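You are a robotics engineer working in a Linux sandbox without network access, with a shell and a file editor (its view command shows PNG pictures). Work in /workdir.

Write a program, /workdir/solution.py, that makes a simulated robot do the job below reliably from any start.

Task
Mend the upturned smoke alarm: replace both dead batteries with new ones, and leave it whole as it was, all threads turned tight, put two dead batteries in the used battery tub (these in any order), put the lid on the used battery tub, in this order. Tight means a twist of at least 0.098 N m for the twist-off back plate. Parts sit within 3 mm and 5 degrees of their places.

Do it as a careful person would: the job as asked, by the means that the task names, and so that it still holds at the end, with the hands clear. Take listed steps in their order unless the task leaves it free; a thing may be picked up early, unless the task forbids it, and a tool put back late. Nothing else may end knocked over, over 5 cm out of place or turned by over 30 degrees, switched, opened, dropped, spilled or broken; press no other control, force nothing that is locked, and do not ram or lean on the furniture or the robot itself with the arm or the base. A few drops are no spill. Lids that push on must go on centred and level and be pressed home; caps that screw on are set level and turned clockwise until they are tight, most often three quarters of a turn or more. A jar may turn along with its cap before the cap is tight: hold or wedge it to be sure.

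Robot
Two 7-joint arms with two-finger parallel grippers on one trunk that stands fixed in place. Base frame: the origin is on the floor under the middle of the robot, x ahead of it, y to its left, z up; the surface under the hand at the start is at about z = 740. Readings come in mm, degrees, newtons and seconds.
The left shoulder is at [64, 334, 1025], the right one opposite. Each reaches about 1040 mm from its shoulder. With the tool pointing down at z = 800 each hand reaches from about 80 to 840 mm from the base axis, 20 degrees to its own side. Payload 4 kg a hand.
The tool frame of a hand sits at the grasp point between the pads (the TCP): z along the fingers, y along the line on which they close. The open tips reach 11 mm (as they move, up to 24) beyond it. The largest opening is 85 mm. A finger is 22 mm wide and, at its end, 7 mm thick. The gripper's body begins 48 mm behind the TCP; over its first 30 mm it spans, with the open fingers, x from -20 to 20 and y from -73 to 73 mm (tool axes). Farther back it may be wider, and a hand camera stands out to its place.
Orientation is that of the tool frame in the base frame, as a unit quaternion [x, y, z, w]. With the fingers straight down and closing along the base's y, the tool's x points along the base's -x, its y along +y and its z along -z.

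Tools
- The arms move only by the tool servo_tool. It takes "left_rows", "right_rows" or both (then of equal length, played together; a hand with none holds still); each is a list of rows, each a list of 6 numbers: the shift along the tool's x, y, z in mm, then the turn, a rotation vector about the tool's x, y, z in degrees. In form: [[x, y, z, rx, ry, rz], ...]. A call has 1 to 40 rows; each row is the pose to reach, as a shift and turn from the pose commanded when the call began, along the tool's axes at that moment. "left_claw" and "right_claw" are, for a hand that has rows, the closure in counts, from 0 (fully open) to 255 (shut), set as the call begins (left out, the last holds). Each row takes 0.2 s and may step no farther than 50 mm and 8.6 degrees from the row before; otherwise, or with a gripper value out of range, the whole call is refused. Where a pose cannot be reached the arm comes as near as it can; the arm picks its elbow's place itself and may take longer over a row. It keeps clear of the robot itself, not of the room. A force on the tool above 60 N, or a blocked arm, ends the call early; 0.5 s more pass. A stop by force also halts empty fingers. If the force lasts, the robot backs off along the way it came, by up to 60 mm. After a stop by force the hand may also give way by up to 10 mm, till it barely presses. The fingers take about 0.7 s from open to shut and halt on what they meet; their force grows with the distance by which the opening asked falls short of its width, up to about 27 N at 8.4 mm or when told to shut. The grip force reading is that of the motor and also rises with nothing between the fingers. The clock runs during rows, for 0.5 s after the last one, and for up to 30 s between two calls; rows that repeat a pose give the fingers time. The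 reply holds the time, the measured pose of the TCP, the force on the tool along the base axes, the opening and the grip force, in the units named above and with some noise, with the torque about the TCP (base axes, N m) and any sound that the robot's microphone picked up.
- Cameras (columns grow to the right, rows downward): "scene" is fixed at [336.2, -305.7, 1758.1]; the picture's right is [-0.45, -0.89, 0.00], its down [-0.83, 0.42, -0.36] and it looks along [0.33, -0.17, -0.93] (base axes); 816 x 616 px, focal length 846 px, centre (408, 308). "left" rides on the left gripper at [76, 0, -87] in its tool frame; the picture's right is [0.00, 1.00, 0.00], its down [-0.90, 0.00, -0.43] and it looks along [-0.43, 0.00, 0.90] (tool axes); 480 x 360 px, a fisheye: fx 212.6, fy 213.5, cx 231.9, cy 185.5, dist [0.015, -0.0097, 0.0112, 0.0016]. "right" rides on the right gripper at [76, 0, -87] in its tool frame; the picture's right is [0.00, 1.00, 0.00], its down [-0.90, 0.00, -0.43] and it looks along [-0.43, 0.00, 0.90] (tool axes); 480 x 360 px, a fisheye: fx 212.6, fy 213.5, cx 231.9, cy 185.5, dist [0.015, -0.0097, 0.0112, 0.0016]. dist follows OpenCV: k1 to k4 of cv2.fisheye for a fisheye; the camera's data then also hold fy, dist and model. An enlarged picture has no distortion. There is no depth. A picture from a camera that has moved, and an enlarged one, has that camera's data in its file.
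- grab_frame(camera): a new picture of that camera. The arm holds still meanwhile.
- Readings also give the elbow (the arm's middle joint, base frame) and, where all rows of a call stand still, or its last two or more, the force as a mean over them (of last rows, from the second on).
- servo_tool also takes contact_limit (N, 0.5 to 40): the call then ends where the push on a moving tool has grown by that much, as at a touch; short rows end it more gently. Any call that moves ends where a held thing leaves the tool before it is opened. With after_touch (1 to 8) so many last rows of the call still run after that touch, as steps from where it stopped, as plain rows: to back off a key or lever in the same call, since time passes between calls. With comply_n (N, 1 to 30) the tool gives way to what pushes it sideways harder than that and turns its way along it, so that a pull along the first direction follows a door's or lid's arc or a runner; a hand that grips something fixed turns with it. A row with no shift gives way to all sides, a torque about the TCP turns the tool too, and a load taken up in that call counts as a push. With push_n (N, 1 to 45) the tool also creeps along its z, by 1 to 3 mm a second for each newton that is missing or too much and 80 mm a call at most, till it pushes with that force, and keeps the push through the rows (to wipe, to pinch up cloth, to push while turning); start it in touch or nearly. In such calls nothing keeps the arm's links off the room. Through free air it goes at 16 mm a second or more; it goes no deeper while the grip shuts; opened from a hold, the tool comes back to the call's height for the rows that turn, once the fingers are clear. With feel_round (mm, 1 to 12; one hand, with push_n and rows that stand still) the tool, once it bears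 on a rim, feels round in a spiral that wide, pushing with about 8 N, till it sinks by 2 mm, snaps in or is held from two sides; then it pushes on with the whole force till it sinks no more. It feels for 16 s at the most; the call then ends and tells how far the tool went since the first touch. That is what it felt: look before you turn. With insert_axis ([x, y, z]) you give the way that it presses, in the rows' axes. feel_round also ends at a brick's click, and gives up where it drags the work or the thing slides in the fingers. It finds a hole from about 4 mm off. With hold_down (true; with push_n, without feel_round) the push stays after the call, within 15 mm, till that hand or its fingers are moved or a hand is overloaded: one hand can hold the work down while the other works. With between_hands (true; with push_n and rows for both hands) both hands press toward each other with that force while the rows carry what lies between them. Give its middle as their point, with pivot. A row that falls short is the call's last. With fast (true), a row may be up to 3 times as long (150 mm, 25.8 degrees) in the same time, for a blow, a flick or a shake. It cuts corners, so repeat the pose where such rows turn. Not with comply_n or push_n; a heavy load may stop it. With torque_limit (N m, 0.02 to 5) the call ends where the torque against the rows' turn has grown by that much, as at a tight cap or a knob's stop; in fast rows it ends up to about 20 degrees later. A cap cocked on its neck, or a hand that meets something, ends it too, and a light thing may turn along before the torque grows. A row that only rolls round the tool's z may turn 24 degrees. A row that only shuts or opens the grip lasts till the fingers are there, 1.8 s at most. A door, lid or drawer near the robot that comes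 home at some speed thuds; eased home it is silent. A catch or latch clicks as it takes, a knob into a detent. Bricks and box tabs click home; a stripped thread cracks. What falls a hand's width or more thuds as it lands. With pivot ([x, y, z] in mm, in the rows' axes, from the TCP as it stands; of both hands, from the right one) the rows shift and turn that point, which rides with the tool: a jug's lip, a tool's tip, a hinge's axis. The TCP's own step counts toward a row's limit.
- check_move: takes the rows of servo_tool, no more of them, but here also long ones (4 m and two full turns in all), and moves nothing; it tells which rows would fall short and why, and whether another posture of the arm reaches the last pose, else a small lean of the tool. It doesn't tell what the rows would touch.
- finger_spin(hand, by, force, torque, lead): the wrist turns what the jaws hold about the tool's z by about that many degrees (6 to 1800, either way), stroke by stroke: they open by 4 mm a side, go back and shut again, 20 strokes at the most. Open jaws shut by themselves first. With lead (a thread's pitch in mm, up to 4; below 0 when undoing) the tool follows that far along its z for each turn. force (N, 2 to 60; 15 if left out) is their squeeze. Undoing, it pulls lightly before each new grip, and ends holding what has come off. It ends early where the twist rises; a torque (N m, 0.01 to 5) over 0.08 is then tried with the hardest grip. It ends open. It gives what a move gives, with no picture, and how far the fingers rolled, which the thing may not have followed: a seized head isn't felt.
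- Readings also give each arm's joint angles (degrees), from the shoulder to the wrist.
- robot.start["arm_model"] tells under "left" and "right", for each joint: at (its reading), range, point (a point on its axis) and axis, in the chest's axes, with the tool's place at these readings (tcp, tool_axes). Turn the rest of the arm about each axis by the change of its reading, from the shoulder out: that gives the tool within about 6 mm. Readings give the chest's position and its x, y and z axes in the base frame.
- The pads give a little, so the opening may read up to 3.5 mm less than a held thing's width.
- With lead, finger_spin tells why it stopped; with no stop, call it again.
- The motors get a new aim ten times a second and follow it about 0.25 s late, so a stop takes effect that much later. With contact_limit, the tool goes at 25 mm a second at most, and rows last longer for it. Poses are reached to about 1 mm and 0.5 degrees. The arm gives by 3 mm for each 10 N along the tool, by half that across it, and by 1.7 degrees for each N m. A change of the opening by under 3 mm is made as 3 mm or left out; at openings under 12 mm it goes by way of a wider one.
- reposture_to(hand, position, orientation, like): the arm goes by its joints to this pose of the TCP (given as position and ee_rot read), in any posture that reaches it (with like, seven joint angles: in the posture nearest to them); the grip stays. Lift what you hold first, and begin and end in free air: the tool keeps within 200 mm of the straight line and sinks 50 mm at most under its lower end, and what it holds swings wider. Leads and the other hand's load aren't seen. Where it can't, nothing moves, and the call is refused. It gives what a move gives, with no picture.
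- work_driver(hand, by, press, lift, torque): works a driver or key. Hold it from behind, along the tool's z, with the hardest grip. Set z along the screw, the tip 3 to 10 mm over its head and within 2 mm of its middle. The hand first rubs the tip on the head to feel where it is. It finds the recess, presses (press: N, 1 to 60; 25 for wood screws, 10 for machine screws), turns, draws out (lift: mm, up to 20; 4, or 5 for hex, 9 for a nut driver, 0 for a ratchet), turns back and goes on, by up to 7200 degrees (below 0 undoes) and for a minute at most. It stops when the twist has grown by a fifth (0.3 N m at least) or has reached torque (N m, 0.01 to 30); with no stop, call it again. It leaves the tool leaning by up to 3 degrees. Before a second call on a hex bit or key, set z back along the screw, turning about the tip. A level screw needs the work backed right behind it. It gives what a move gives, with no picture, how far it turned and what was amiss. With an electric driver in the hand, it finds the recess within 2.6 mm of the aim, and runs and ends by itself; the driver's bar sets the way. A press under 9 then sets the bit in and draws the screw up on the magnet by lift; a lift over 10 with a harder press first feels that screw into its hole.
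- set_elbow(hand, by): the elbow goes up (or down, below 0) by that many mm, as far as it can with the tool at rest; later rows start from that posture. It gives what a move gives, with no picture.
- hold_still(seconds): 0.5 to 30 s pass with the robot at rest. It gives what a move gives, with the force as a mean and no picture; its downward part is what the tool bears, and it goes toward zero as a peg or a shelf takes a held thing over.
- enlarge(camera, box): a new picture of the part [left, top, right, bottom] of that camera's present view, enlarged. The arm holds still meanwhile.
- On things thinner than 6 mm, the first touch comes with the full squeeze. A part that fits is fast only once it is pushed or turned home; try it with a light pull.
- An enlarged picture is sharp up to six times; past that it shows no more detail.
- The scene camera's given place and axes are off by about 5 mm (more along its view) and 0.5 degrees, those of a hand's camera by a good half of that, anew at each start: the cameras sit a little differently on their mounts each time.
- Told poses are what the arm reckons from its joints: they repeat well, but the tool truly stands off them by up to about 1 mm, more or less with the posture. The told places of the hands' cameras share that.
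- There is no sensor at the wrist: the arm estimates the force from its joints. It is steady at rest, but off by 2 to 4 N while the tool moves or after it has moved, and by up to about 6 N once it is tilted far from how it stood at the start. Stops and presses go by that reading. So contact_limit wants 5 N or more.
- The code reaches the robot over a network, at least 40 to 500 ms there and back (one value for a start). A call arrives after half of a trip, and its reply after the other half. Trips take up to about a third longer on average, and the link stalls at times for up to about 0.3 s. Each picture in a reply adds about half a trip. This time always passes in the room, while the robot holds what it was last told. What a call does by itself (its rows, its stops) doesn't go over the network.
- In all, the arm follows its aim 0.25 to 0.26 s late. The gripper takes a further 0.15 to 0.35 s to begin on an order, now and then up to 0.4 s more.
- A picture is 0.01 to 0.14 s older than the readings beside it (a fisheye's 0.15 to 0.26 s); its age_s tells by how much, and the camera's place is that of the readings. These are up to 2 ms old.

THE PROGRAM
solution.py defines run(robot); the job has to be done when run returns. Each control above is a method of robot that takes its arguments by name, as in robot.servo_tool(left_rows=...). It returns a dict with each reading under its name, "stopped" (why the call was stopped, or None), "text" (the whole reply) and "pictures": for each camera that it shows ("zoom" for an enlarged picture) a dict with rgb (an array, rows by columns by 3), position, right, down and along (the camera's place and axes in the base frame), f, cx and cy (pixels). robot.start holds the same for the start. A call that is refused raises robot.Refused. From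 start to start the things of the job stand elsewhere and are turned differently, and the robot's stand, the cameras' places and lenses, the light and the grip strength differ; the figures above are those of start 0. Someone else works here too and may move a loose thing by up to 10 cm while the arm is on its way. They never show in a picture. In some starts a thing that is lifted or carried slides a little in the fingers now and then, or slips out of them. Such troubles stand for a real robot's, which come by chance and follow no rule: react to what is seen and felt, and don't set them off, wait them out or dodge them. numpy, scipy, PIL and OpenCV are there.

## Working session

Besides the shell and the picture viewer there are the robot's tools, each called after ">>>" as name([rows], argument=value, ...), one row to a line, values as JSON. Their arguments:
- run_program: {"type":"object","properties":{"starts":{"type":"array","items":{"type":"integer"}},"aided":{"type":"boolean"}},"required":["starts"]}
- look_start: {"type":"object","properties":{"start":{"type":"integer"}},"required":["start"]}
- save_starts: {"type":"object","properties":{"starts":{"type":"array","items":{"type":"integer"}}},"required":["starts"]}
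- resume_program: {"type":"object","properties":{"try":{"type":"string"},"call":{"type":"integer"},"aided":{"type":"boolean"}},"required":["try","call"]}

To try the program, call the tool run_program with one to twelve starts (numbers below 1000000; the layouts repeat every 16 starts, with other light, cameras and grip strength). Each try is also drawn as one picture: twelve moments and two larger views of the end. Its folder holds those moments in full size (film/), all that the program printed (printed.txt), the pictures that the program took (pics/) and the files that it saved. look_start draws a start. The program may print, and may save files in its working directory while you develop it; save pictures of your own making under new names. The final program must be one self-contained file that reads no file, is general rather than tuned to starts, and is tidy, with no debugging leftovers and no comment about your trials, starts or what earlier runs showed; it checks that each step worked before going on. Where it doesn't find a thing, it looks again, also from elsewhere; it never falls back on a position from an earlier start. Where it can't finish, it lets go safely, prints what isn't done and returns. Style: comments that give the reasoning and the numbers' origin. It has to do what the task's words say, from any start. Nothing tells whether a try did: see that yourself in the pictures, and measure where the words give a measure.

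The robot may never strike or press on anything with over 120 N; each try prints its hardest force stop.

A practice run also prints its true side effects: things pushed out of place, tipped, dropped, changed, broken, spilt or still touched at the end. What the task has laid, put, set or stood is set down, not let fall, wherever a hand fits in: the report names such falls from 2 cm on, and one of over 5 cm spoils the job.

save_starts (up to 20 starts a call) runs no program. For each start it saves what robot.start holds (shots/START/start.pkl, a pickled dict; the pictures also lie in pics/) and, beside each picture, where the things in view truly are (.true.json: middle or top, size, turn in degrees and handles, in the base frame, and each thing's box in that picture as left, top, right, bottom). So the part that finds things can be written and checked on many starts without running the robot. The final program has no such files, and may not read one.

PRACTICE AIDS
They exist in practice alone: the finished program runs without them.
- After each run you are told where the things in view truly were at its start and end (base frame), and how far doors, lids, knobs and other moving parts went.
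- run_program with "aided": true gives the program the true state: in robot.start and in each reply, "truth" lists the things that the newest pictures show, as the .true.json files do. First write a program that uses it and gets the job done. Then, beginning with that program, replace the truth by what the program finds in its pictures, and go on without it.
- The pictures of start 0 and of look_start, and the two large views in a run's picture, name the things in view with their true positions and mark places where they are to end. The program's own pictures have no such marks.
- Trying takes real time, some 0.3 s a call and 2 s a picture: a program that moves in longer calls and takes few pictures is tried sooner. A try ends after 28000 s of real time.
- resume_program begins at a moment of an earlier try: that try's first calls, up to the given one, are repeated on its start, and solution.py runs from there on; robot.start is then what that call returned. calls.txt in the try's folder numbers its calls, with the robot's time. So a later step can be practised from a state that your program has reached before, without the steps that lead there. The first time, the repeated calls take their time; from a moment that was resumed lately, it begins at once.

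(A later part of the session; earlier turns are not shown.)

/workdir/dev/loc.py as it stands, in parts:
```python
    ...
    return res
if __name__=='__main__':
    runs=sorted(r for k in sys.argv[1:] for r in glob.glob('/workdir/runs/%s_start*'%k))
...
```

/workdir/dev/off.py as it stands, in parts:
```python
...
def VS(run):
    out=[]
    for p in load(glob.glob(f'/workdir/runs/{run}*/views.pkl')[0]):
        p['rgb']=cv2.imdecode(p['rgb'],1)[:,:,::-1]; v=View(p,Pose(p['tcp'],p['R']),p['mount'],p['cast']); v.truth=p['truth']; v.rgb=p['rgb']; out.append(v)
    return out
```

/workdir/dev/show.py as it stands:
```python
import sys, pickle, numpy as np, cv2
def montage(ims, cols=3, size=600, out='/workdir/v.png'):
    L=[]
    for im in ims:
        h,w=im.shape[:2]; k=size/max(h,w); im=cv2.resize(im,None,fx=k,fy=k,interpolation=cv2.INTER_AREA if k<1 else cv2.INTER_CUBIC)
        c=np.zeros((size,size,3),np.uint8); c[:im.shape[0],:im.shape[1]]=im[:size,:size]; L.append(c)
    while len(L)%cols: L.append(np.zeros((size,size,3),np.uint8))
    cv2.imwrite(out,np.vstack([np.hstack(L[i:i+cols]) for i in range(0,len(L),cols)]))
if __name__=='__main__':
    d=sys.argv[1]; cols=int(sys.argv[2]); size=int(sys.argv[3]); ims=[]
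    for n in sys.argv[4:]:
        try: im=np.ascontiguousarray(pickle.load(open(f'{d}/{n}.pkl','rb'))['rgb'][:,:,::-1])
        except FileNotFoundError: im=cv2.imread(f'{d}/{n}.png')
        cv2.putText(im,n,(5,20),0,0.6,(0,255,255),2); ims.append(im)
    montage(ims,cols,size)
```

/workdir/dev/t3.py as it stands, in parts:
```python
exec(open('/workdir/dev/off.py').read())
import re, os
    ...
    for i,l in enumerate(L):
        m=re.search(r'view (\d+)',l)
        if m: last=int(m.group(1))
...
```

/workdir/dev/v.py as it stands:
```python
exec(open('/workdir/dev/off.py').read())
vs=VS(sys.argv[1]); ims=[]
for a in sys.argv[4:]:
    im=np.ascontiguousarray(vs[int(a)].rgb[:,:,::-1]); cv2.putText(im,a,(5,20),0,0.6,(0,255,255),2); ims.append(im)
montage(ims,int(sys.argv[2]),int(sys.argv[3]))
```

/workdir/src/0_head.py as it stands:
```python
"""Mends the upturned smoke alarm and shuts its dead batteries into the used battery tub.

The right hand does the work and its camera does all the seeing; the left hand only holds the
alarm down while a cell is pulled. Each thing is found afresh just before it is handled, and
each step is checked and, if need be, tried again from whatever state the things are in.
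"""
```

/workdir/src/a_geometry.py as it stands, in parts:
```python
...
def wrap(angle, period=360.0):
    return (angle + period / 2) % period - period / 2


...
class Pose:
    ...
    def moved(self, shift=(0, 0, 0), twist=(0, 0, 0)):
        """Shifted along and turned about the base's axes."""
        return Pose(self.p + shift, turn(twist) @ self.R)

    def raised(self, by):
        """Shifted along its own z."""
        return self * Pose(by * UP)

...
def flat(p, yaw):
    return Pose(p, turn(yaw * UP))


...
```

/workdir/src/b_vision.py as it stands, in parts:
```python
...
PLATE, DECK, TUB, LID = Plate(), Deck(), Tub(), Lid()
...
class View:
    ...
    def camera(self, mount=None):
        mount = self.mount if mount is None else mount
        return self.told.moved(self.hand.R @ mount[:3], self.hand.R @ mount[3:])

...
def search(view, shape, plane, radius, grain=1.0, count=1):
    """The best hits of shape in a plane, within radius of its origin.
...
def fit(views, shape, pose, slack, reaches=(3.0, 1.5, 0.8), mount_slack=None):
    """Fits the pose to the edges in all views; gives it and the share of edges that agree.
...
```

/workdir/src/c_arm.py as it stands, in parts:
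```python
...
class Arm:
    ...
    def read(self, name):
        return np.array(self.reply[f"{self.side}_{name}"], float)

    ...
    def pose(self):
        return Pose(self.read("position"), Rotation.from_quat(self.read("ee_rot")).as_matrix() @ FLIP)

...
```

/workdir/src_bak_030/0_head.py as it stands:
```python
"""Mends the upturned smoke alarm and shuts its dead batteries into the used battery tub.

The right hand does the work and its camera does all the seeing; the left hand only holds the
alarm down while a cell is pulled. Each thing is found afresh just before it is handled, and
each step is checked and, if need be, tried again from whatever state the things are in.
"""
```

```bash
cd /workdir; sed -n 1,60p runs/039_start103/log.txt | cut -c1-200; grep "fit " runs/039_start103/log.txt | cut -c1-150; grep -h "table" runs/03[79]*/log.txt
```

```text
> measure_up
      #1 t4 l [ 375.1   99.8 1039.8] y129.8 F [-1.1 -0.8 -0.8] Tz 0.04 op 0.0 {'left_claw': 255}  
> survey 0
      #2 t8 r [ 599.8 -544.6  999.7] y89.8 F [ 3.3  2.8 -1.6] Tz -0.17 op 85.2   
      #3 view 0
      #4 view 1
      #5 t11 r [ 599.7 -373.6  999.7] y89.8 F [ 0.5 -0.1 -2.1] Tz 0.07 op 85.2   
      #6 view 2
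      #7 view 3
      #8 t14 r [ 599.1 -204.3  999.5] y89.8 F [ 4.4 -0.4 -1.7] Tz 0.05 op 85.2   
      #9 view 4
      #10 view 5
> inspect back plate [ 655. -423.  796.] y88.5 l[0. 0.] 
      #11 t21 r [ 657.8 -332.9  850.3] y89.0 F [ 3.2  1.  -0.8] Tz 0.02 op 45.2 {'right_claw': 120}  
      #12 view 6
<  inspect ( [ 653.9 -424.9  803. ] y-91.5 l[0. 0.])
    fit back plate 1 [ 653.7 -424.6  803. ] y-89.8 l[0. 0.] q0.79  TRUE d=[ 3.7 -4.6  8. ] dy=0.2 tilt 0
      #13 t26 r [ 653.3 -406.5  850.2] y90.4 F [ 1.3  1.1 -0.5] Tz -0.05 op 0.0 {'right_claw': 255}  
      #14 t28 r [ 654.3 -407.4  838.6] y90.4 F [ 1.9  0.6 -1.3] Tz 0.11 op 0.0 {'contact_limit': 10}  
> feel [ 653.7 -406.6  805.2] y90.2 l[0. 0.] 18
      #15 t31 r [ 654.  -406.5  820.1] y89.9 F [ 1.3 -0.3 -0.5] Tz -0.03 op 0.0 {'contact_limit': 6} (right hand): the force on the tool changed by as muc 
<  feel 14.86
      #16 t32 r [ 653.9 -406.4  849.8] y89.9 F [ 0.8 -1.3 -2.4] Tz -0.08 op 0.0   
      #17 t35 r [ 653.4 -425.1  849.3] y15.2 F [ 2.9  1.1 -0.9] Tz -0.03 op 85.2 {'right_claw': 1}  
      #18 view 7
      #19 t39 r [ 653.6 -424.7  850.1] y105.1 F [ 3.4  1.4 -2.6] Tz 0.14 op 85.2 {'right_claw': 1}  
      #20 view 8
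      #21 t43 r [ 653.6 -424.7  850.2] y-165.3 F [ 3.1 -0.3 -1.6] Tz 0.15 op 85.2 {'right_claw': 1}  
      #22 view 9
      #23 t47 r [ 653.5 -424.6  849.9] y-74.8 F [3.3 0.6 1.1] Tz -0.02 op 85.2 {'right_claw': 1}  
      #24 view 10
      #25 t52 r [ 654.5 -425.1  925.3] y150.1 F [1.6 1.7 0.4] Tz -0.28 op 85.2 {'right_claw': 1}  
      #26 view 11
      #27 t56 r [ 653.  -335.   849.5] y90.2 F [ 1.6  0.1 -0.6] Tz 0.03 op 45.2 {'right_claw': 120}  
      #28 view 12
    fit back plate 6 [ 651.  -420.3  795.9] y-90.6 l[0. 0.] q0.81  TRUE d=[ 1.  -0.3  0.9] dy=-0.6 tilt 0
   table 739.86 mount [2.36, 3.09, -7.4, 0.22, -0.32, -0.88]
> take_plate_off
> free_spot [ 651.  -420.3  795.9] y-90.6 l[0. 0.] []
      #29 t60 r [ 421.4 -420.1  849.8] y-179.9 F [ 3.2  1.8 -0.5] Tz -0.07 op 45.2 {'right_claw': 120}  
      #30 view 13
<  free_spot [ 511.  -420.3  739.9] y180.0 l[0. 0.]
> fetch back plate [ 651.  -420.3  795.9] y-90.6 l[0. 0.]
> locate back plate 63.00
> inspect back plate [ 651.  -420.3  795.9] y-90.6 l[0. 0.] 
      #31 t63 r [ 652.2 -329.5  850.5] y89.4 F [ 2.3 -2.3 -2. ] Tz -0.1 op 45.2 {'right_claw': 120}  
      #32 view 14
<  inspect ( [ 649.7 -421.6  795.9] y90.6 l[0. 0.])
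    fit back plate 1 [ 650.  -421.2  795.9] y89.5 l[0. 0.] q0.87  TRUE d=[-0.  -1.2  0.9] dy=179.5 tilt 0
      #33 t66 r [ 650.1 -421.2  850.3] y89.5 F [2.5 0.6 0.2] Tz -0.1 op 63.2 {'right_claw': 66}  
      #34 view 15
    fit back plate 2 [ 650.4 -421.   796.8] y-90.8 l[0.1 0.3] q0.72  TRUE d=[ 0.4 -1.   1.8] dy=-0.8 tilt 0
<  locate [ 650.4 -421.   796.8] y-90.8 l[0.1 0.3]
> grip back plate [ 650.4 -421.   796.8] y-90.8 l[0.1 0.3] [ 651.  -420.3  795.9] y-90.6 l[0. 0.]
      #35 t70 r [ 650.1 -421.1  850.3] y89.5 F [2.5 0.6 0.1] Tz -0.09 op 63.2 {'right_claw': 66}  
      #36 t72 r [ 650.1 -421.3  831.6] y89.0 F [ 2.   0.4 -0.7] Tz 0.15 op 63.2 {'contact_limit': 10}  
> feel [ 650.4 -421.   813.9] y89.2 l[0. 0.] 2.00
      #37 t74 r [ 650.7 -420.7  813.9] y89.0 F [ 2.1  0.9 -0.7] Tz 0.09 op 63.2 {'contact_limit': 6}  
<  feel -0.04
      #38 t76 r [ 650.7 -420.7  814.2] y89.0 F [ 2.2  1.  -0.7] Tz 0.12 op 54.4 {'right_claw': 255}  
    fit back plate 1 [ 653.7 -424.6  803. ] y-89.8 l[0. 0.] q0.79  TRUE d=[ 3.7 -4.6  8. ] dy=0.2 tilt 0
    fit back plate 6 [ 651.  -420.3  795.9] y-90.6 l[0. 0.] q0.81  TRUE d=[ 1.  -0.3  0.9] dy=-0.6 tilt 0
    fit back plate 1 [ 650.  -421.2  795.9] y89.5 l[0. 0.] q0.87  TRUE d=[-0.  -1.2  0.9] dy=179.5 tilt 0
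    fit back plate 2 [ 650.4 -421.   796.8] y-90.8 l[0.1 0.3] q0.72  TRUE d=[ 0.4 -1.   1.8] dy=-0.8 tilt 0
    fit rim 1 [ 651.2 -420.8  791.1] y-90.6 l[0. 0.] q0.56  TRUE d=[ 1.2 -0.8 20.1] dy=-1.6 tilt 0
    fit rim 1 [ 651.4 -420.7  796.9] y-90.6 l[0. 0.] q0.33  TRUE d=[ 1.4 -0.7 25.9] dy=-1.6 tilt 0
    fit back plate 1 [ 511.4 -422.1  744.9] y0.2 l[0. 0.] q0.92  TRUE d=[ 1.4 -2.1  0.9] dy=-0.8 tilt 0
    fit open alarm 1 [ 649.9 -421.5  790.5] y91.0 l[0. 0.] q0.67  TRUE d=[-0.1 -1.5 19.5] dy=180.0 tilt 0
    fit tub 1 [ 547.5 -575.4  775.1] y88.1 l[0. 0.] q0.97  TRUE d=[-0.5 -1.4 17.1] dy=-0.9 tilt 0
    fit open alarm 1 [ 649.9 -421.   790.5] y90.9 l[0. 0.] q0.93  TRUE d=[-0.1 -1.  19.5] dy=179.9 tilt 0
    fit open alarm 1 [ 651.2 -421.5  790.5] y-89.8 l[0. 0.] q0.76  TRUE d=[ 0.2 -0.5 19.5] dy=-0.8 tilt 0
    fit tub 1 [ 547.5 -575.1  775.1] y88.1 l[0. 0.] q0.96  TRUE d=[-0.5 -1.1 17.1] dy=-0.9 tilt 0
    fit tub 1 [ 547.8 -575.3  775.1] y88.1 l[0. 0.] q0.96  TRUE d=[-0.2 -1.3 17.1] dy=-0.9 tilt 0
    fit tub 1 [ 547.3 -575.2  775.1] y88.1 l[0. 0.] q0.98  TRUE d=[-0.7 -1.2 17.1] dy=-0.9 tilt 0
    fit open alarm 1 [ 650.4 -421.6  790.5] y90.3 l[0. 0.] q0.96  TRUE d=[-0.6 -1.6 19.5] dy=179.3 tilt 0
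    fit open alarm 1 [ 651.6 -421.6  790.5] y-89.9 l[0. 0.] q0.71  TRUE d=[ 0.6 -1.6 19.5] dy=-0.9 tilt 0
    fit tub 1 [ 547.5 -575.4  775.1] y88.1 l[0. 0.] q0.89  TRUE d=[-0.5 -1.4 17.1] dy=-0.9 tilt 0
    fit tub 1 [ 547.3 -575.4  775.1] y88.1 l[0. 0.] q0.94  TRUE d=[-0.7 -1.4 17.1] dy=-0.9 tilt 0
    fit open alarm 1 [ 650.8 -421.6  790.5] y90.0 l[0. 0.] q0.95  TRUE d=[-0.2 -1.6 19.5] dy=179.0 tilt 0
    fit open alarm 1 [ 651.3 -421.5  790.5] y-89.9 l[0. 0.] q0.74  TRUE d=[ 0.3 -1.5 19.5] dy=-0.9 tilt 0
    fit tub 1 [ 547.6 -575.1  775.1] y88.1 l[0. 0.] q0.98  TRUE d=[-0.4 -1.1 17.1] dy=-0.9 tilt 0
    fit tub 1 [ 547.4 -575.5  775.1] y88.2 l[0. 0.] q0.79  TRUE d=[-0.6 -1.5 17.1] dy=-0.8 tilt 0
    fit new battery 1 [ 658.  -626.3  759.9] y86.7 l[0. 0.] q0.44  TRUE d=[-1.  -1.3  8.9] dy=178.7 tilt 0
    fit new battery 3 [ 658.5 -625.8  752.1] y-92.1 l[ 0.6 -0. ] q0.57  TRUE d=[-0.5 -0.8  1.1] dy=-0.1 tilt 0
    fit open alarm 1 [ 651.8 -421.9  790.5] y-90.3 l[0. 0.] q0.60  TRUE d=[ 0.8 -1.9 19.5] dy=-1.3 tilt 0
    fit open alarm 1 [ 650.6 -422.   790.5] y89.8 l[0. 0.] q0.63  TRUE d=[-0.4 -2.  19.5] dy=179.8 tilt 0
    fit new battery 1 [ 706.  -626.1  759.9] y86.9 l[0. 0.] q0.65  TRUE d=[-1.  -0.1  8.9] dy=-1.1 tilt 0
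    fit new battery 3 [ 706.6 -628.4  750.6] y86.8 l[-1.7  0.1] q0.75  TRUE d=[-0.4 -2.4 -0.4] dy=-1.2 tilt 0
    fit open alarm 1 [ 651.3 -421.1  790.5] y-89.9 l[0. 0.] q0.57  TRUE d=[ 0.3 -1.1 19.5] dy=0.1 tilt 0
    fit open alarm 1 [ 650.7 -421.4  790.5] y88.7 l[0. 0.] q0.86  TRUE d=[-0.3 -1.4 19.5] dy=179.7 tilt 0
    fit back plate 1 [ 511.6 -422.1  744.9] y0.2 l[0. 0.] q0.93  TRUE d=[ 1.6 -2.1  0.9] dy=-0.8 tilt 0
    fit back plate 2 [ 511.4 -421.9  746.3] y0.1 l[0.4 0. ] q0.80  TRUE d=[ 1.4 -1.9  2.3] dy=-0.9 tilt 0
    fit back plate 1 [ 650.8 -421.3  807.8] y-61.6 l[0.  0.2] q0.95  TRUE d=[ 0.8 -1.3  1.8] dy=0.4 tilt 0
    fit back plate 1 [ 650.9 -422.1  807.8] y-61.5 l[-3.  -1.5] q0.59  TRUE d=[ 0.9 -2.1  1.8] dy=0.5 tilt 0
    fit back plate 1 [ 652.8 -425.5  808. ] y-61.5 l[0.4 0.4] q0.41  TRUE d=[ 2.8 -5.5  2. ] dy=0.5 tilt 0
    fit back plate 1 [ 648.5 -417.8  808.8] y-61.4 l[1.5 1. ] q0.32  TRUE d=[-1.5  2.2  2.8] dy=0.6 tilt 0
    fit rim 1 [ 652.1 -420.6  790.5] y-91.3 l[0. 0.] q0.43  TRUE d=[ 1.1 -0.6 19.5] dy=-0.3 tilt 0
    fit back plate 1 [ 652.2 -421.8  797.4] y-60.3 l[0.3 0. ] q0.99  TRUE d=[ 1.2 -1.8  2.4] dy=-0.3 tilt 0
    fit back plate 1 [ 652.5 -422.5  797.4] y-60.2 l[-2.8 -1.8] q0.68  TRUE d=[ 1.5 -2.5  2.4] dy=-0.2 tilt 0
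    fit back plate 1 [ 654.4 -425.8  797.4] y-60.1 l[0.8 0.3] q0.49  TRUE d=[ 3.4 -5.8  2.4] dy=-0.1 tilt 0
    fit back plate 1 [ 650.  -418.1  797. ] y-60.1 l[0.5 0.2] q0.33  TRUE d=[-1.   1.9  2. ] dy=-0.1 tilt 0
    fit back plate 1 [ 651.2 -421.9  795.9] y119.2 l[0. 0.] q0.68  TRUE d=[ 0.2 -1.9  0.9] dy=179.2 tilt 0
    fit back plate 2 [ 651.5 -421.5  797.2] y-60.8 l[-0.3  0.4] q0.81  TRUE d=[ 0.5 -1.5  2.2] dy=-0.8 tilt 0
    fit back plate 1 [ 649.7 -420.6  795.9] y86.0 l[0. 0.] q0.88  TRUE d=[-0.3 -0.6  0.9] dy=179.0 tilt 0
    fit back plate 2 [ 650.1 -420.8  796.1] y-94.3 l[0.4 0.1] q0.66  TRUE d=[ 0.1 -0.8  1.1] dy=-1.3 tilt 0
    fit lid 1 [ 708.  -288.1  750.9] y97.5 l[0. 0.] q0.73  TRUE d=[ 0.  -2.1  5.9] dy=179.5 tilt 0
    fit lid 2 [ 708.5 -287.7  752.1] y97.4 l[0.  0.1] q0.41  TRUE d=[ 0.5 -1.7  7.1] dy=179.4 tilt 0
    fit lid 1 [ 707.9 -287.4  750.9] y97.6 l[0. 0.] q0.72  TRUE d=[-0.1 -1.4  5.9] dy=179.6 tilt 0
    fit lid 2 [ 708.6 -287.2  751.3] y97.3 l[0.1 0.3] q0.67  TRUE d=[ 0.6 -1.2  6.3] dy=179.3 tilt 0
    fit tub 1 [ 547.5 -575.   775.1] y88.3 l[0. 0.] q0.98  TRUE d=[-0.5 -1.  17.1] dy=-0.7 tilt 0
    fit lid 1 [ 548.  -574.9  798.6] y88.2 l[ 0.6 -0. ] q0.93  TRUE d=[ 1.  -0.9  5.6] dy=179.2 tilt 0
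    fit lid 1 [ 548.  -574.8  798.5] y88.2 l[ 0.6 -0. ] q0.94  TRUE d=[ 1.  -0.8  5.5] dy=179.2 tilt 0
    fit lid 1 [ 547.8 -580.7  798.6] y88.2 l[ 0.8 -0. ] q0.61  TRUE d=[ 0.8 -6.7  5.6] dy=179.2 tilt 0
    fit lid 1 [ 548.1 -571.7  798.6] y88.2 l[ 0.5 -0. ] q0.68  TRUE d=[1.1 2.3 5.6] dy=179.2 tilt 0
    fit lid 1 [ 547.  -575.8  776.9] y88.2 l[0. 0.] q0.52  TRUE d=[-0.  -1.8  3.9] dy=179.2 tilt 0
    fit lid 2 [ 547.3 -574.8  779.5] y87.9 l[0.3 0.2] q0.64  TRUE d=[ 0.3 -0.8  6.5] dy=178.9 tilt 0
   table 739.86 mount [-0.28, -0.8, 0.69, 0.11, -0.15, 0.24]
   table 739.36 mount [-4.06, -0.34, 4.0, 0.46, 0.24, -0.3]
   table 739.76 mount [-2.42, 0.85, 2.46, -0.39, 0.1, -0.27]
   table 739.76 mount [-1.4, -1.04, 1.01, -0.3, -0.24, 0.16]
   table 740.16 mount [1.66, 0.63, -0.87, 0.04, 0.33, -0.18]
   table 739.46 mount [0.85, 0.52, -4.22, -0.45, 0.08, -0.17]
   table 739.96 mount [-2.1, -1.37, 1.51, -0.04, -0.08, -0.09]
   table 739.56 mount [-3.63, 1.57, -0.75, 0.25, -0.1, 0.22]
   table 739.56 mount [2.33, 0.32, 3.44, 0.17, -0.3, 0.04]
   table 739.66 mount [-3.19, -1.92, -2.76, -0.2, 0.03, -0.3]
   table 740.06 mount [2.99, 1.92, -3.7, 0.01, 0.19, 0.12]
   table 740.06 mount [-0.87, -1.09, -2.24, 0.01, 0.37, 0.04]
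   table 739.76 mount [0.02, 4.7, -5.67, -0.5, -0.09, -0.15]
   table 739.76 mount [0.16, 1.26, 0.29, -0.33, -0.09, 0.01]
   table 739.96 mount [-2.58, 1.2, 1.35, -0.15, -0.29, -0.06]
   table 739.86 mount [2.36, 3.09, -7.4, 0.22, -0.32, -0.88]
   table 739.96 mount [-3.13, 0.62, -1.21, 0.09, -0.37, -0.11]
   table 739.76 mount [3.47, -0.01, -1.71, 0.19, 0.2, -0.18]
   table 739.86 mount [-2.75, -0.6, 3.95, -0.22, 0.19, 0.13]
   table 739.76 mount [0.27, -0.4, 0.86, -0.1, -0.02, -0.06]
   table 738.86 mount [-4.48, 2.0, 4.82, -0.27, 0.03, -0.34]
   table 739.46 mount [-0.79, -1.75, -1.55, -0.16, -0.03, 0.02]
   table 739.46 mount [-0.27, -5.37, 1.34, 0.02, 0.07, 0.24]
   table 739.46 mount [-0.86, 1.24, 2.06, -0.03, 0.36, 0.03]
```

```bash
cd /workdir; python3 dev/v.py 039_start103 4 400 7 8 9 10 11 12 52 53
```

```text
(no output)
```

View /workdir/v.png

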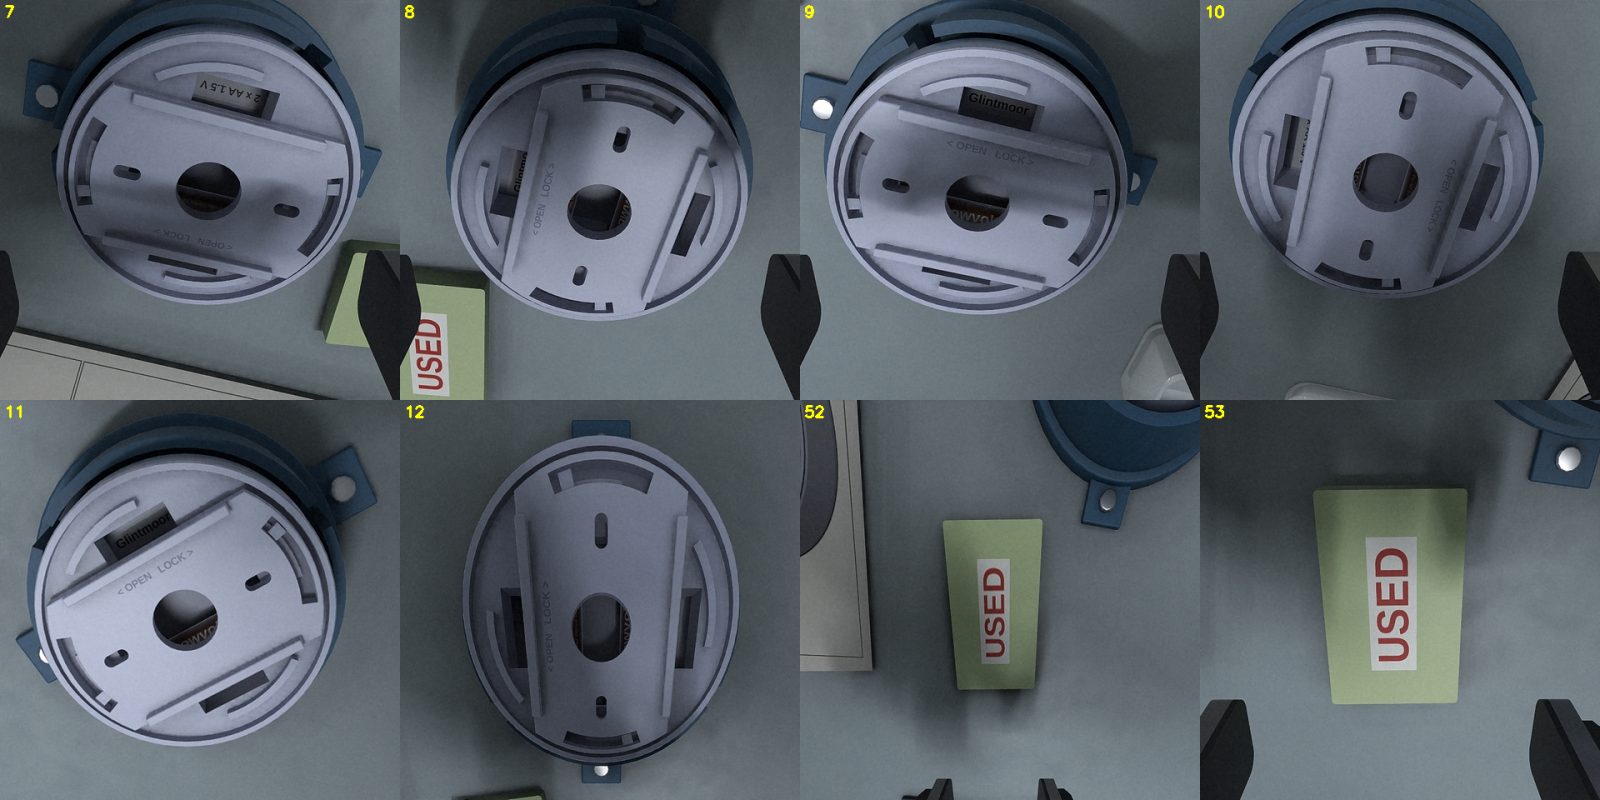

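```bash
cd /workdir; cat dev/off.py; cat > dev/cal.py <<'EOF'
exec(open('dev/off.py').read())
import re, glob, sys, os
from multiprocessing import Pool
def one(run):
    vs = VS(run); log = open(f'runs/{run}/log.txt').read()
    i = log.index('fit back plate 6'); idx = [int(x) for x in re.findall(r'view (\d+)', log[:i])][-6:]
    table = float(re.search(r'table ([\d.]+)', log).group(1))
    views = [vs[k] for k in idx]; mount = np.zeros(6)
    for v in vs: v.mount = mount
    m = re.search(r'fit back plate 1 \[\s*(\S+)\s+(\S+)\s+\S+\s*\] y(\S+)', log)
    plate = flat([float(m[1]), float(m[2]), table + 56], float(m[3]))
    hits = [search(v, PLATE, plate, 20)[0].pose.p for v in views[:4]]
    centre = np.mean(hits, axis=0)
    mount[:3] += np.mean([(centre - hit) @ view.hand.R for view, hit in zip(views[:4], hits)], axis=0)
    out = [run, 'm0 %s' % mount[:3].round(1)]
    p = flat(centre, plate.yaw)
    for k in range(3):
        p, q = fit(views, PLATE, p, [3, 3, 0, 0, 0, 3], (3.0, 3.0, 1.5, 0.8), [3, 3, 3, 0.4, 0.4, 0.4])
        out.append('| q%.2f %s %.1f %s' % (q, p.p[:2].round(1), wrap(p.yaw + 90, 180), mount.round(2).tolist()))
    return ' '.join(out)
if __name__ == '__main__':
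    runs = [os.path.basename(d) for d in sorted(glob.glob('runs/03[79]_*'))]
    with Pool(6) as P: print('\n'.join(P.map(one, runs)))
EOF
OMP_NUM_THREADS=1 python3 dev/cal.py
```

```text
import sys, glob, pickle, time, json
exec(open("/workdir/src/0_head.py").read())
exec(open('/workdir/src/a_geometry.py').read()); exec(open('/workdir/src/b_vision.py').read())
np.set_printoptions(suppress=True, precision=2, linewidth=200)
sys.path.insert(0,'/workdir/dev')
from show import montage
def D(s): return glob.glob(f'/workdir/runs/01[67]_start{s}')[0]
def load(f): return pickle.load(open(f,'rb'))
def V(f, mount, cast=np.zeros(3)):
    p=load(f); v=View(p, Pose(p['tcp'],p['R']), mount, cast); v.truth=p['truth']; v.rgb=p['rgb']; return v
def true(s,name): return [t for t in load(D(s)+'/truth.pkl') if t['name']==name]
def draw(v, shape, pose, k=2):
    im=cv2.resize(np.ascontiguousarray(v.rgb[:,:,::-1]),None,fx=k,fy=k,interpolation=cv2.INTER_CUBIC)
    e=shape.edges(pose.inverse().at(v.camera().p))
    for u in v.project(pose.at(e[:,0])): cv2.circle(im,tuple(int(x) for x in np.round(((u+0.5)*k-0.5)*8)),8,(0,255,255),-1,cv2.LINE_AA,3)
    return im
def VS(run):
    out=[]
    for p in load(glob.glob(f'/workdir/runs/{run}*/views.pkl')[0]):
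        p['rgb']=cv2.imdecode(p['rgb'],1)[:,:,::-1]; v=View(p,Pose(p['tcp'],p['R']),p['mount'],p['cast']); v.truth=p['truth']; v.rgb=p['rgb']; out.append(v)
    return out
037_start82 m0 [ 0.5 -0.1 -0. ] | q0.96 [ 751.1 -469.9] -0.1 [-0.27, -0.8, 0.68, 0.11, -0.15, 0.25] | q0.96 [ 751.1 -469.9] -0.1 [-0.29, -0.83, 0.68, 0.12, -0.15, 0.26] | q0.96 [ 751.1 -469.9] -0.1 [-0.28, -0.82, 0.69, 0.12, -0.15, 0.26]
037_start83 m0 [-2.9 -0.   0. ] | q0.97 [ 650.3 -420.3] -0.1 [-4.05, -0.33, 4.0, 0.46, 0.24, -0.3] | q0.97 [ 650.3 -420.3] -0.1 [-4.05, -0.37, 4.02, 0.48, 0.24, -0.31] | q0.97 [ 650.3 -420.3] -0.1 [-4.06, -0.37, 4.01, 0.48, 0.24, -0.32]
037_start84 m0 [-1.6 -0.3  0. ] | q0.97 [ 649.7 -420.3] -0.1 [-2.43, 0.84, 2.45, -0.39, 0.1, -0.27] | q0.97 [ 649.7 -420.3] -0.1 [-2.42, 0.88, 2.46, -0.4, 0.1, -0.27] | q0.97 [ 649.7 -420.3] -0.1 [-2.42, 0.88, 2.46, -0.4, 0.1, -0.28]
037_start85 m0 [-0.1 -1.5 -0. ] | q0.97 [ 650.4 -419.8] 0.2 [-1.39, -1.05, 1.01, -0.3, -0.24, 0.16] | q0.97 [ 650.4 -419.8] 0.2 [-1.41, -1.02, 1.0, -0.31, -0.25, 0.17] | q0.97 [ 650.4 -419.8] 0.2 [-1.4, -1.02, 1.01, -0.32, -0.24, 0.17]
037_start86 m0 [0.1 0.5 0. ] | q0.96 [ 700.5 -420.6] 0.0 [1.65, 0.62, -0.88, 0.04, 0.33, -0.18] | q0.96 [ 700.5 -420.6] 0.0 [1.69, 0.63, -0.87, 0.04, 0.34, -0.18] | q0.96 [ 700.5 -420.6] 0.0 [1.68, 0.63, -0.87, 0.04, 0.34, -0.18]
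037_start87 m0 [-1.5 -0.6  0. ] | q0.97 [ 650.8 -420.5] -0.1 [0.84, 0.52, -4.23, -0.45, 0.08, -0.17] | q0.97 [ 650.8 -420.5] -0.1 [0.85, 0.57, -4.23, -0.47, 0.08, -0.17] | q0.97 [ 650.8 -420.5] -0.1 [0.85, 0.58, -4.23, -0.47, 0.08, -0.17]
037_start88 m0 [-1.  -1.8  0. ] | q0.94 [ 651.2 -420.1] -0.2 [-2.11, -1.36, 1.5, -0.04, -0.08, -0.09] | q0.94 [ 651.2 -420.1] -0.2 [-2.11, -1.36, 1.51, -0.04, -0.08, -0.1] | q0.94 [ 651.2 -420.1] -0.2 [-2.11, -1.36, 1.51, -0.04, -0.08, -0.09]
037_start89 m0 [-3.7  2.6  0. ] | q0.97 [ 650.5 -420. ] -0.0 [-3.62, 1.57, -0.75, 0.25, -0.1, 0.22] | q0.97 [ 650.5 -420. ] -0.0 [-3.64, 1.54, -0.76, 0.25, -0.1, 0.22] | q0.97 [ 650.5 -420. ] -0.0 [-3.64, 1.54, -0.76, 0.25, -0.1, 0.22]
037_start90 m0 [5.1 0.7 0. ] | q0.96 [ 650.8 -470. ] -0.0 [2.32, 0.32, 3.44, 0.17, -0.3, 0.04] | q0.96 [ 650.8 -470. ] -0.0 [2.27, 0.29, 3.44, 0.18, -0.31, 0.04] | q0.96 [ 650.8 -470. ] -0.0 [2.27, 0.29, 3.44, 0.18, -0.31, 0.04]
037_start91 m0 [-4.8 -2.6 -0. ] | q0.96 [ 650.6 -419.5] -0.1 [-3.2, -1.92, -2.76, -0.2, 0.02, -0.29] | q0.97 [ 650.6 -419.5] -0.1 [-3.19, -1.88, -2.77, -0.21, 0.03, -0.31] | q0.97 [ 650.6 -419.5] -0.1 [-3.19, -1.89, -2.76, -0.21, 0.03, -0.31]
037_start92 m0 [ 0.6  2.2 -0. ] | q0.97 [ 650.4 -419.6] 0.1 [2.97, 1.92, -3.71, 0.01, 0.19, 0.12] | q0.97 [ 650.4 -419.6] 0.2 [2.99, 1.91, -3.71, 0.01, 0.19, 0.12] | q0.97 [ 650.4 -419.6] 0.1 [2.99, 1.91, -3.71, 0.01, 0.2, 0.12]
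037_start93 m0 [-3.3 -0.9  0. ] | q0.95 [ 649.9 -420.2] 0.1 [-0.87, -1.08, -2.25, 0.01, 0.37, 0.03] | q0.95 [ 649.9 -420.2] 0.0 [-0.81, -1.07, -2.23, 0.01, 0.39, 0.03] | q0.95 [ 649.9 -420.2] 0.0 [-0.8, -1.07, -2.23, 0.01, 0.39, 0.03]
039_start100 m0 [-2.4  3.5 -0. ] | q0.96 [ 650.4 -419.9] 0.0 [0.03, 4.7, -5.68, -0.5, -0.08, -0.15] | q0.96 [ 650.4 -419.9] 0.0 [0.03, 4.76, -5.69, -0.52, -0.09, -0.15] | q0.96 [ 650.4 -419.9] 0.0 [0.03, 4.76, -5.69, -0.52, -0.08, -0.15]
039_start101 m0 [ 0.6  0.4 -0. ] | q0.96 [ 649.8 -419.6] 0.1 [0.16, 1.26, 0.29, -0.33, -0.09, 0.0] | q0.96 [ 649.8 -419.6] 0.2 [0.15, 1.29, 0.28, -0.34, -0.1, 0.01] | q0.96 [ 649.8 -419.6] 0.2 [0.15, 1.29, 0.28, -0.34, -0.1, 0.01]
039_start102 m0 [-1.1  0.8  0. ] | q0.97 [ 701.1 -420.4] -0.1 [-2.58, 1.2, 1.35, -0.16, -0.29, -0.06] | q0.96 [ 701.1 -420.4] -0.2 [-2.62, 1.22, 1.35, -0.16, -0.31, -0.07] | q0.96 [ 701.1 -420.4] -0.2 [-2.63, 1.21, 1.35, -0.16, -0.31, -0.06]
039_start103 m0 [-0.1  2.4 -0. ] | q0.76 [ 651.  -420.2] -0.6 [2.24, 3.17, -7.13, 0.19, -0.32, -0.87] | q0.91 [ 651.  -420.5] -0.7 [3.04, 2.89, -7.53, 0.3, -0.12, -0.88] | q0.91 [ 651.  -420.5] -0.6 [3.08, 2.89, -7.51, 0.3, -0.11, -0.88]
039_start104 m0 [-2.7  0.7 -0. ] | q0.96 [ 650.4 -420.4] -0.1 [-3.13, 0.63, -1.21, 0.09, -0.37, -0.11] | q0.97 [ 650.4 -420.4] -0.1 [-3.18, 0.62, -1.23, 0.09, -0.39, -0.12] | q0.97 [ 650.4 -420.4] -0.1 [-3.18, 0.62, -1.23, 0.1, -0.39, -0.12]
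039_start105 m0 [2.2 0.4 0. ] | q0.96 [ 650.1 -419.5] -0.1 [3.47, -0.02, -1.72, 0.19, 0.2, -0.17] | q0.96 [ 650.1 -419.5] -0.1 [3.48, -0.04, -1.72, 0.2, 0.21, -0.19] | q0.96 [ 650.1 -419.5] -0.1 [3.48, -0.03, -1.72, 0.2, 0.2, -0.19]
039_start106 m0 [-1. -1. -0.] | q0.96 [ 650.6 -469.3] 0.2 [-2.75, -0.59, 3.95, -0.21, 0.19, 0.13] | q0.97 [ 650.6 -469.3] 0.2 [-2.72, -0.59, 3.96, -0.22, 0.19, 0.13] | q0.97 [ 650.6 -469.3] 0.2 [-2.72, -0.59, 3.96, -0.22, 0.2, 0.14]
039_start107 m0 [ 0.8 -0.7 -0. ] | q0.97 [ 650.4 -420.3] -0.2 [0.27, -0.4, 0.86, -0.1, -0.01, -0.06] | q0.97 [ 650.4 -420.3] -0.2 [0.28, -0.4, 0.86, -0.1, -0.01, -0.06] | q0.97 [ 650.4 -420.3] -0.2 [0.27, -0.39, 0.86, -0.1, -0.02, -0.06]
039_start108 m0 [-2.2  0.6  0. ] | q0.97 [ 649.1 -419.9] -0.2 [-4.5, 2.01, 4.81, -0.27, 0.03, -0.35] | q0.97 [ 649.1 -419.9] -0.2 [-4.5, 2.04, 4.8, -0.28, 0.02, -0.35] | q0.97 [ 649.1 -419.9] -0.2 [-4.5, 2.04, 4.81, -0.28, 0.03, -0.35]
039_start109 m0 [-1.3 -2.   0. ] | q0.96 [ 650.7 -420.3] -0.1 [-0.81, -1.76, -1.57, -0.16, -0.04, 0.02] | q0.96 [ 650.7 -420.3] -0.1 [-0.81, -1.74, -1.57, -0.17, -0.04, 0.02] | q0.96 [ 650.7 -420.3] -0.1 [-0.8, -1.74, -1.57, -0.17, -0.03, 0.02]
039_start98 m0 [ 0.2 -5.  -0. ] | q0.96 [ 750.2 -468.8] 0.5 [-0.27, -5.37, 1.33, 0.02, 0.07, 0.23] | q0.96 [ 750.2 -468.8] 0.5 [-0.26, -5.38, 1.34, 0.02, 0.07, 0.24] | q0.96 [ 750.2 -468.8] 0.5 [-0.26, -5.38, 1.34, 0.02, 0.07, 0.25]
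039_start99 m0 [-1.3  1.1 -0. ] | q0.96 [ 651. -420.] 0.1 [-0.85, 1.23, 2.06, -0.02, 0.36, 0.02] | q0.97 [ 651. -420.] 0.1 [-0.81, 1.25, 2.08, -0.03, 0.38, 0.03] | q0.97 [ 651. -420.] 0.1 [-0.81, 1.25, 2.08, -0.03, 0.38, 0.03]
```

```bash
cd /workdir; cat > dev/cal2.py <<'EOF'
exec(open('dev/off.py').read())
import re
for run in ['039_start103', '039_start98', '039_start100']:
    vs = VS(run); log = open(f'runs/{run}/log.txt').read()
    i = log.index('fit back plate 6'); idx = [int(x) for x in re.findall(r'view (\d+)', log[:i])][-6:]
    table = float(re.search(r'table ([\d.]+)', log).group(1))
    views = [vs[k] for k in idx]; mount = vs[-1].mount.copy()
    for v in vs: v.mount = mount
    m = re.search(r'fit back plate 6 \[\s*(\S+)\s+(\S+)\s+\S+\s*\] y(\S+)', log)
    p = flat([float(m[1]), float(m[2]), table + 56], float(m[3]))
    for k in range(2): p, q = fit(views, PLATE, p, [3, 3, 0, 0, 0, 3], (3.0, 3.0, 1.5, 0.8), [3, 3, 3, 0.4, 0.4, 0.4])
    print(run, p.p, p.yaw, q, mount)
    for v in views:
        r, q = fit([v], PLATE, p, [3, 3, 0, 0, 0, 3]); print('  ', r.p - p.p, round(r.yaw - p.yaw, 2), round(q, 2), v.hand.p, v.hand.lean, round(v.f))
EOF
python3 dev/cal2.py
```

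```text
039_start103 [ 651.   -420.48  795.86] -90.65197622136095 0.9135423898696899 [ 3.08  2.89 -7.51  0.3  -0.11 -0.88]
   [-0.22 -0.08  0.  ] 0.05 0.95 [ 653.4 -425.1  849.3] [-0.1  -0.13 -0.  ] 553
   [ 0.02 -0.19  0.  ] -0.01 1.0 [ 653.6 -424.7  850.1] [ 0.25 -0.05 -0.  ] 554
   [-0.12  0.15  0.  ] -0.09 0.95 [ 653.6 -424.7  850.2] [-0.36  0.07  0.  ] 554
   [ 0.16 -0.14  0.  ] -0.03 0.98 [ 653.5 -424.6  849.9] [ 0.09 -0.07 -0.  ] 553
   [ 0.1  -0.04  0.  ] -0.05 0.94 [ 654.5 -425.1  925.3] [ 0.11 -0.03 -0.  ] 810
   [0.01 0.32 0.  ] 0.1 0.84 [ 653.  -335.   849.5] [0.32 0.16 0.  ] 380
039_start98 [ 750.25 -468.84  795.46] -89.5342033656261 0.9598945379257202 [-0.26 -5.38  1.34  0.02  0.07  0.24]
   [0.12 0.1  0.  ] -0.07 0.95 [ 743.8 -467.4  849.3] [ 0.04 -0.34 -0.  ] 554
   [0.04 0.07 0.  ] 0.02 0.98 [ 744.2 -467.9  849.2] [ 0.09 -0.07 -0.  ] 553
   [ 0.   -0.04  0.  ] 0.0 0.97 [ 744.2 -467.4  849. ] [-0.13  0.1  -0.  ] 554
   [-0.1   0.04  0.  ] -0.04 1.0 [ 744.5 -467.1  849.9] [-0.02  0.16 -0.  ] 558
   [-0.03  0.01  0.  ] 0.05 0.94 [ 743.2 -466.9  924.6] [-0.1  -1.28 -0.  ] 804
   [-0.01 -0.11  0.  ] 0.02 0.94 [ 744.5 -377.   849.7] [-0.   -0.16 -0.  ] 385
039_start100 [ 650.43 -419.93  795.76] -89.97687279816836 0.9632577896118164 [ 0.03  4.75 -5.69 -0.52 -0.08 -0.15]
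   [0.2  0.19 0.  ] 0.17 0.95 [ 652.9 -419.2  849.6] [-0.1  -0.13 -0.  ] 554
   [-0.04 -0.12  0.  ] -0.11 0.99 [ 652.9 -419.5  849.9] [-0.04  0.32  0.  ] 554
   [0.03 0.07 0.  ] 0.02 0.95 [ 653.4 -420.2  850. ] [ 0.23  0.03 -0.  ] 558
   [-0.2  -0.07  0.  ] -0.11 0.99 [ 653.1 -420.   849.2] [ 0.02 -0.16 -0.  ] 554
   [ 0.02 -0.02  0.  ] -0.03 0.94 [ 653.  -419.6  924.7] [-0.06 -0.22 -0.  ] 810
   [0.01 0.01 0.  ] -0.01 0.94 [ 653.  -330.1  849.8] [ 0.08  0.24 -0.  ] 382
```

```bash
cd /workdir; cat > dev/cal3.py <<'EOF'
exec(open('dev/off.py').read())
import re, glob, sys, os
from multiprocessing import Pool
VAR = {'old': [(3.0, 3.0, 1.5, 0.8)], 'twice': [(3.0, 3.0, 1.5, 0.8)] * 2, 'long': [(5.0, 3.0, 3.0, 1.5, 1.5, 0.8)], 'long2': [(4.0, 3.0, 1.5, 0.8)] * 2, 'thrice': [(3.0, 1.5, 0.8)] * 3}
def one(run):
    rng = np.random.default_rng(int(run.split('start')[1]))
    vs = VS(run); log = open(f'runs/{run}/log.txt').read()
    i = log.index('fit back plate 6'); idx = [int(x) for x in re.findall(r'view (\d+)', log[:i])][-6:]
    table = float(re.search(r'table ([\d.]+)', log).group(1))
    views = [vs[k] for k in idx]; ref = vs[-1].mount.copy()
    m = re.search(r'fit back plate 6 \[\s*(\S+)\s+(\S+)\s+\S+\s*\] y(\S+)', log)
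    plate0 = flat([float(m[1]), float(m[2]), table + 56], float(m[3]))
    for v in views: v.mount = ref
    fit(views, PLATE, plate0, [3, 3, 0, 0, 0, 3], (3.0, 3.0, 1.5, 0.8), [3, 3, 3, 0.4, 0.4, 0.4])
    true = [v.camera() for v in views]
    res = {k: [] for k in VAR}
    for trial in range(4):
        err = rng.normal(size=6) * [4, 4, 7, 0.4, 0.4, 0.4]
        for v, t in zip(views, true): v.told = t.moved(-v.hand.R @ err[:3], -v.hand.R @ err[3:])
        for name, passes in VAR.items():
            mount = np.zeros(6)
            for v in views: v.mount = mount
            plate = plate0.moved([3, -3, 0])
            hits = [search(v, PLATE, plate, 20)[0].pose.p for v in views[:4]]
            centre = np.mean(hits, axis=0)
            mount[:3] += np.mean([(centre - hit) @ view.hand.R for view, hit in zip(views[:4], hits)], axis=0)
            p = flat(centre, plate.yaw)
            for r in passes: p, q = fit(views, PLATE, p, [3, 3, 0, 0, 0, 3], r, [3, 3, 3, 0.4, 0.4, 0.4])
            res[name].append((err[2], q, np.abs(mount - err)[:3].max()))
    return res
if __name__ == '__main__':
    runs = [os.path.basename(d) for d in sorted(glob.glob('runs/03[79]_*'))]
    with Pool(8) as P: out = P.map(one, runs)
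    for k in VAR:
        a = np.array(sum((o[k] for o in out), []))
        print(k, len(a), 'q<0.9:', (a[:, 1] < 0.9).sum(), 'q<0.7:', (a[:, 1] < 0.7).sum(), 'err>0.5:', (a[:, 2] > 0.5).sum(), 'bad z:', np.sort(a[a[:, 1] < 0.9, 0]).round(1))
EOF
nproc; time OMP_NUM_THREADS=1 python3 dev/cal3.py
```

```text
2
old 96 q<0.9: 33 q<0.7: 28 err>0.5: 32 bad z: [-17.2 -16.6 -14.7 -13.6 -11.6 -11.1 -10.7  -9.9  -9.5  -9.4  -9.2  -8.7  -7.4  -6.9   4.5   5.5   6.5   6.7   7.1   7.5   7.8   7.8   7.9   8.3   9.6  10.5  11.1  11.2  12.   13.7  13.9  14.1  17.7]
twice 96 q<0.9: 18 q<0.7: 15 err>0.5: 18 bad z: [-17.2 -16.6 -14.7 -13.6   6.7   7.1   7.8   7.8   8.3   9.6  10.5  11.1  11.2  12.   13.7  13.9  14.1  17.7]
long 96 q<0.9: 12 q<0.7: 12 err>0.5: 12 bad z: [-17.2 -14.7   8.3   9.6  10.5  11.1  11.2  12.   13.7  13.9  14.1  17.7]
long2 96 q<0.9: 14 q<0.7: 11 err>0.5: 15 bad z: [-17.2 -14.7   7.8   7.8   8.3   9.6  10.5  11.1  11.2  12.   13.7  13.9  14.1  17.7]
thrice 96 q<0.9: 22 q<0.7: 20 err>0.5: 22 bad z: [-17.2 -16.6 -14.7 -13.6 -11.6   6.5   6.7   7.1   7.5   7.8   7.8   7.9   8.3   9.6  10.5  11.1  11.2  12.   13.7  13.9  14.1  17.7]
real	3m20.411s
user	6m28.679s
sys	0m6.498s
```

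```bash
cd /workdir; python3 - <<'EOF'
s = open('dev/cal3.py').read()
s = s.replace("VAR = {'old': [(3.0, 3.0, 1.5, 0.8)], 'twice': [(3.0, 3.0, 1.5, 0.8)] * 2, 'long': [(5.0, 3.0, 3.0, 1.5, 1.5, 0.8)], 'long2': [(4.0, 3.0, 1.5, 0.8)] * 2, 'thrice': [(3.0, 1.5, 0.8)] * 3}", "VAR = {'scan': [(3.0, 3.0, 1.5, 0.8)]}")
s = s.replace("""            hits = [search(v, PLATE, plate, 20)[0].pose.p for v in views[:4]]
            centre = np.mean(hits, axis=0)
""", """            hits = max(([search(v, PLATE, plate.raised(z), 25)[0] for v in views[:4]] for z in range(-15, 16, 3)), key=lambda hits: sum(h.score for h in hits))
            hits = [h.pose.p for h in hits]
            centre = np.r_[np.mean(hits, axis=0)[:2], plate.p[2]]
            m0 = np.mean([(centre - hit) @ view.hand.R for view, hit in zip(views[:4], hits)], axis=0)
""").replace("np.abs(mount - err)[:3].max()))", "np.abs(mount - err)[:3].max(), m0[2] - err[2]))").replace("Pool(8)", "Pool(2)")
s += "        print(np.sort(a[:, 3]).round(1)); print(np.sort(a[:, 1]).round(2)[:10])\n"
open('dev/cal4.py', 'w').write(s)
EOF
time OMP_NUM_THREADS=1 python3 dev/cal4.py
```

```text
scan 96 q<0.9: 0 q<0.7: 0 err>0.5: 0 bad z: []
[-2.7 -2.3 -2.2 -1.8 -1.7 -1.6 -1.5 -1.5 -1.5 -1.5 -1.4 -1.3 -1.1 -1.  -1.  -0.9 -0.9 -0.7 -0.6 -0.5 -0.5 -0.5 -0.5 -0.4 -0.4 -0.4 -0.4 -0.3 -0.3 -0.3 -0.2 -0.1 -0.  -0.   0.   0.   0.1  0.1  0.2
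  0.2  0.2  0.2  0.3  0.3  0.3  0.3  0.4  0.4  0.5  0.5  0.5  0.5  0.5  0.5  0.6  0.6  0.7  0.7  0.7  0.8  0.8  0.9  0.9  0.9  0.9  0.9  1.   1.   1.   1.1  1.1  1.1  1.2  1.2  1.3  1.3  1.3  1.3
  1.3  1.3  1.4  1.4  1.4  1.5  1.5  1.6  1.6  1.7  1.8  1.8  2.2  2.2  2.3  2.3  2.6  2.7]
[0.91 0.91 0.91 0.91 0.94 0.94 0.94 0.94 0.95 0.95]
real	5m26.018s
user	10m34.562s
sys	0m10.565s
```

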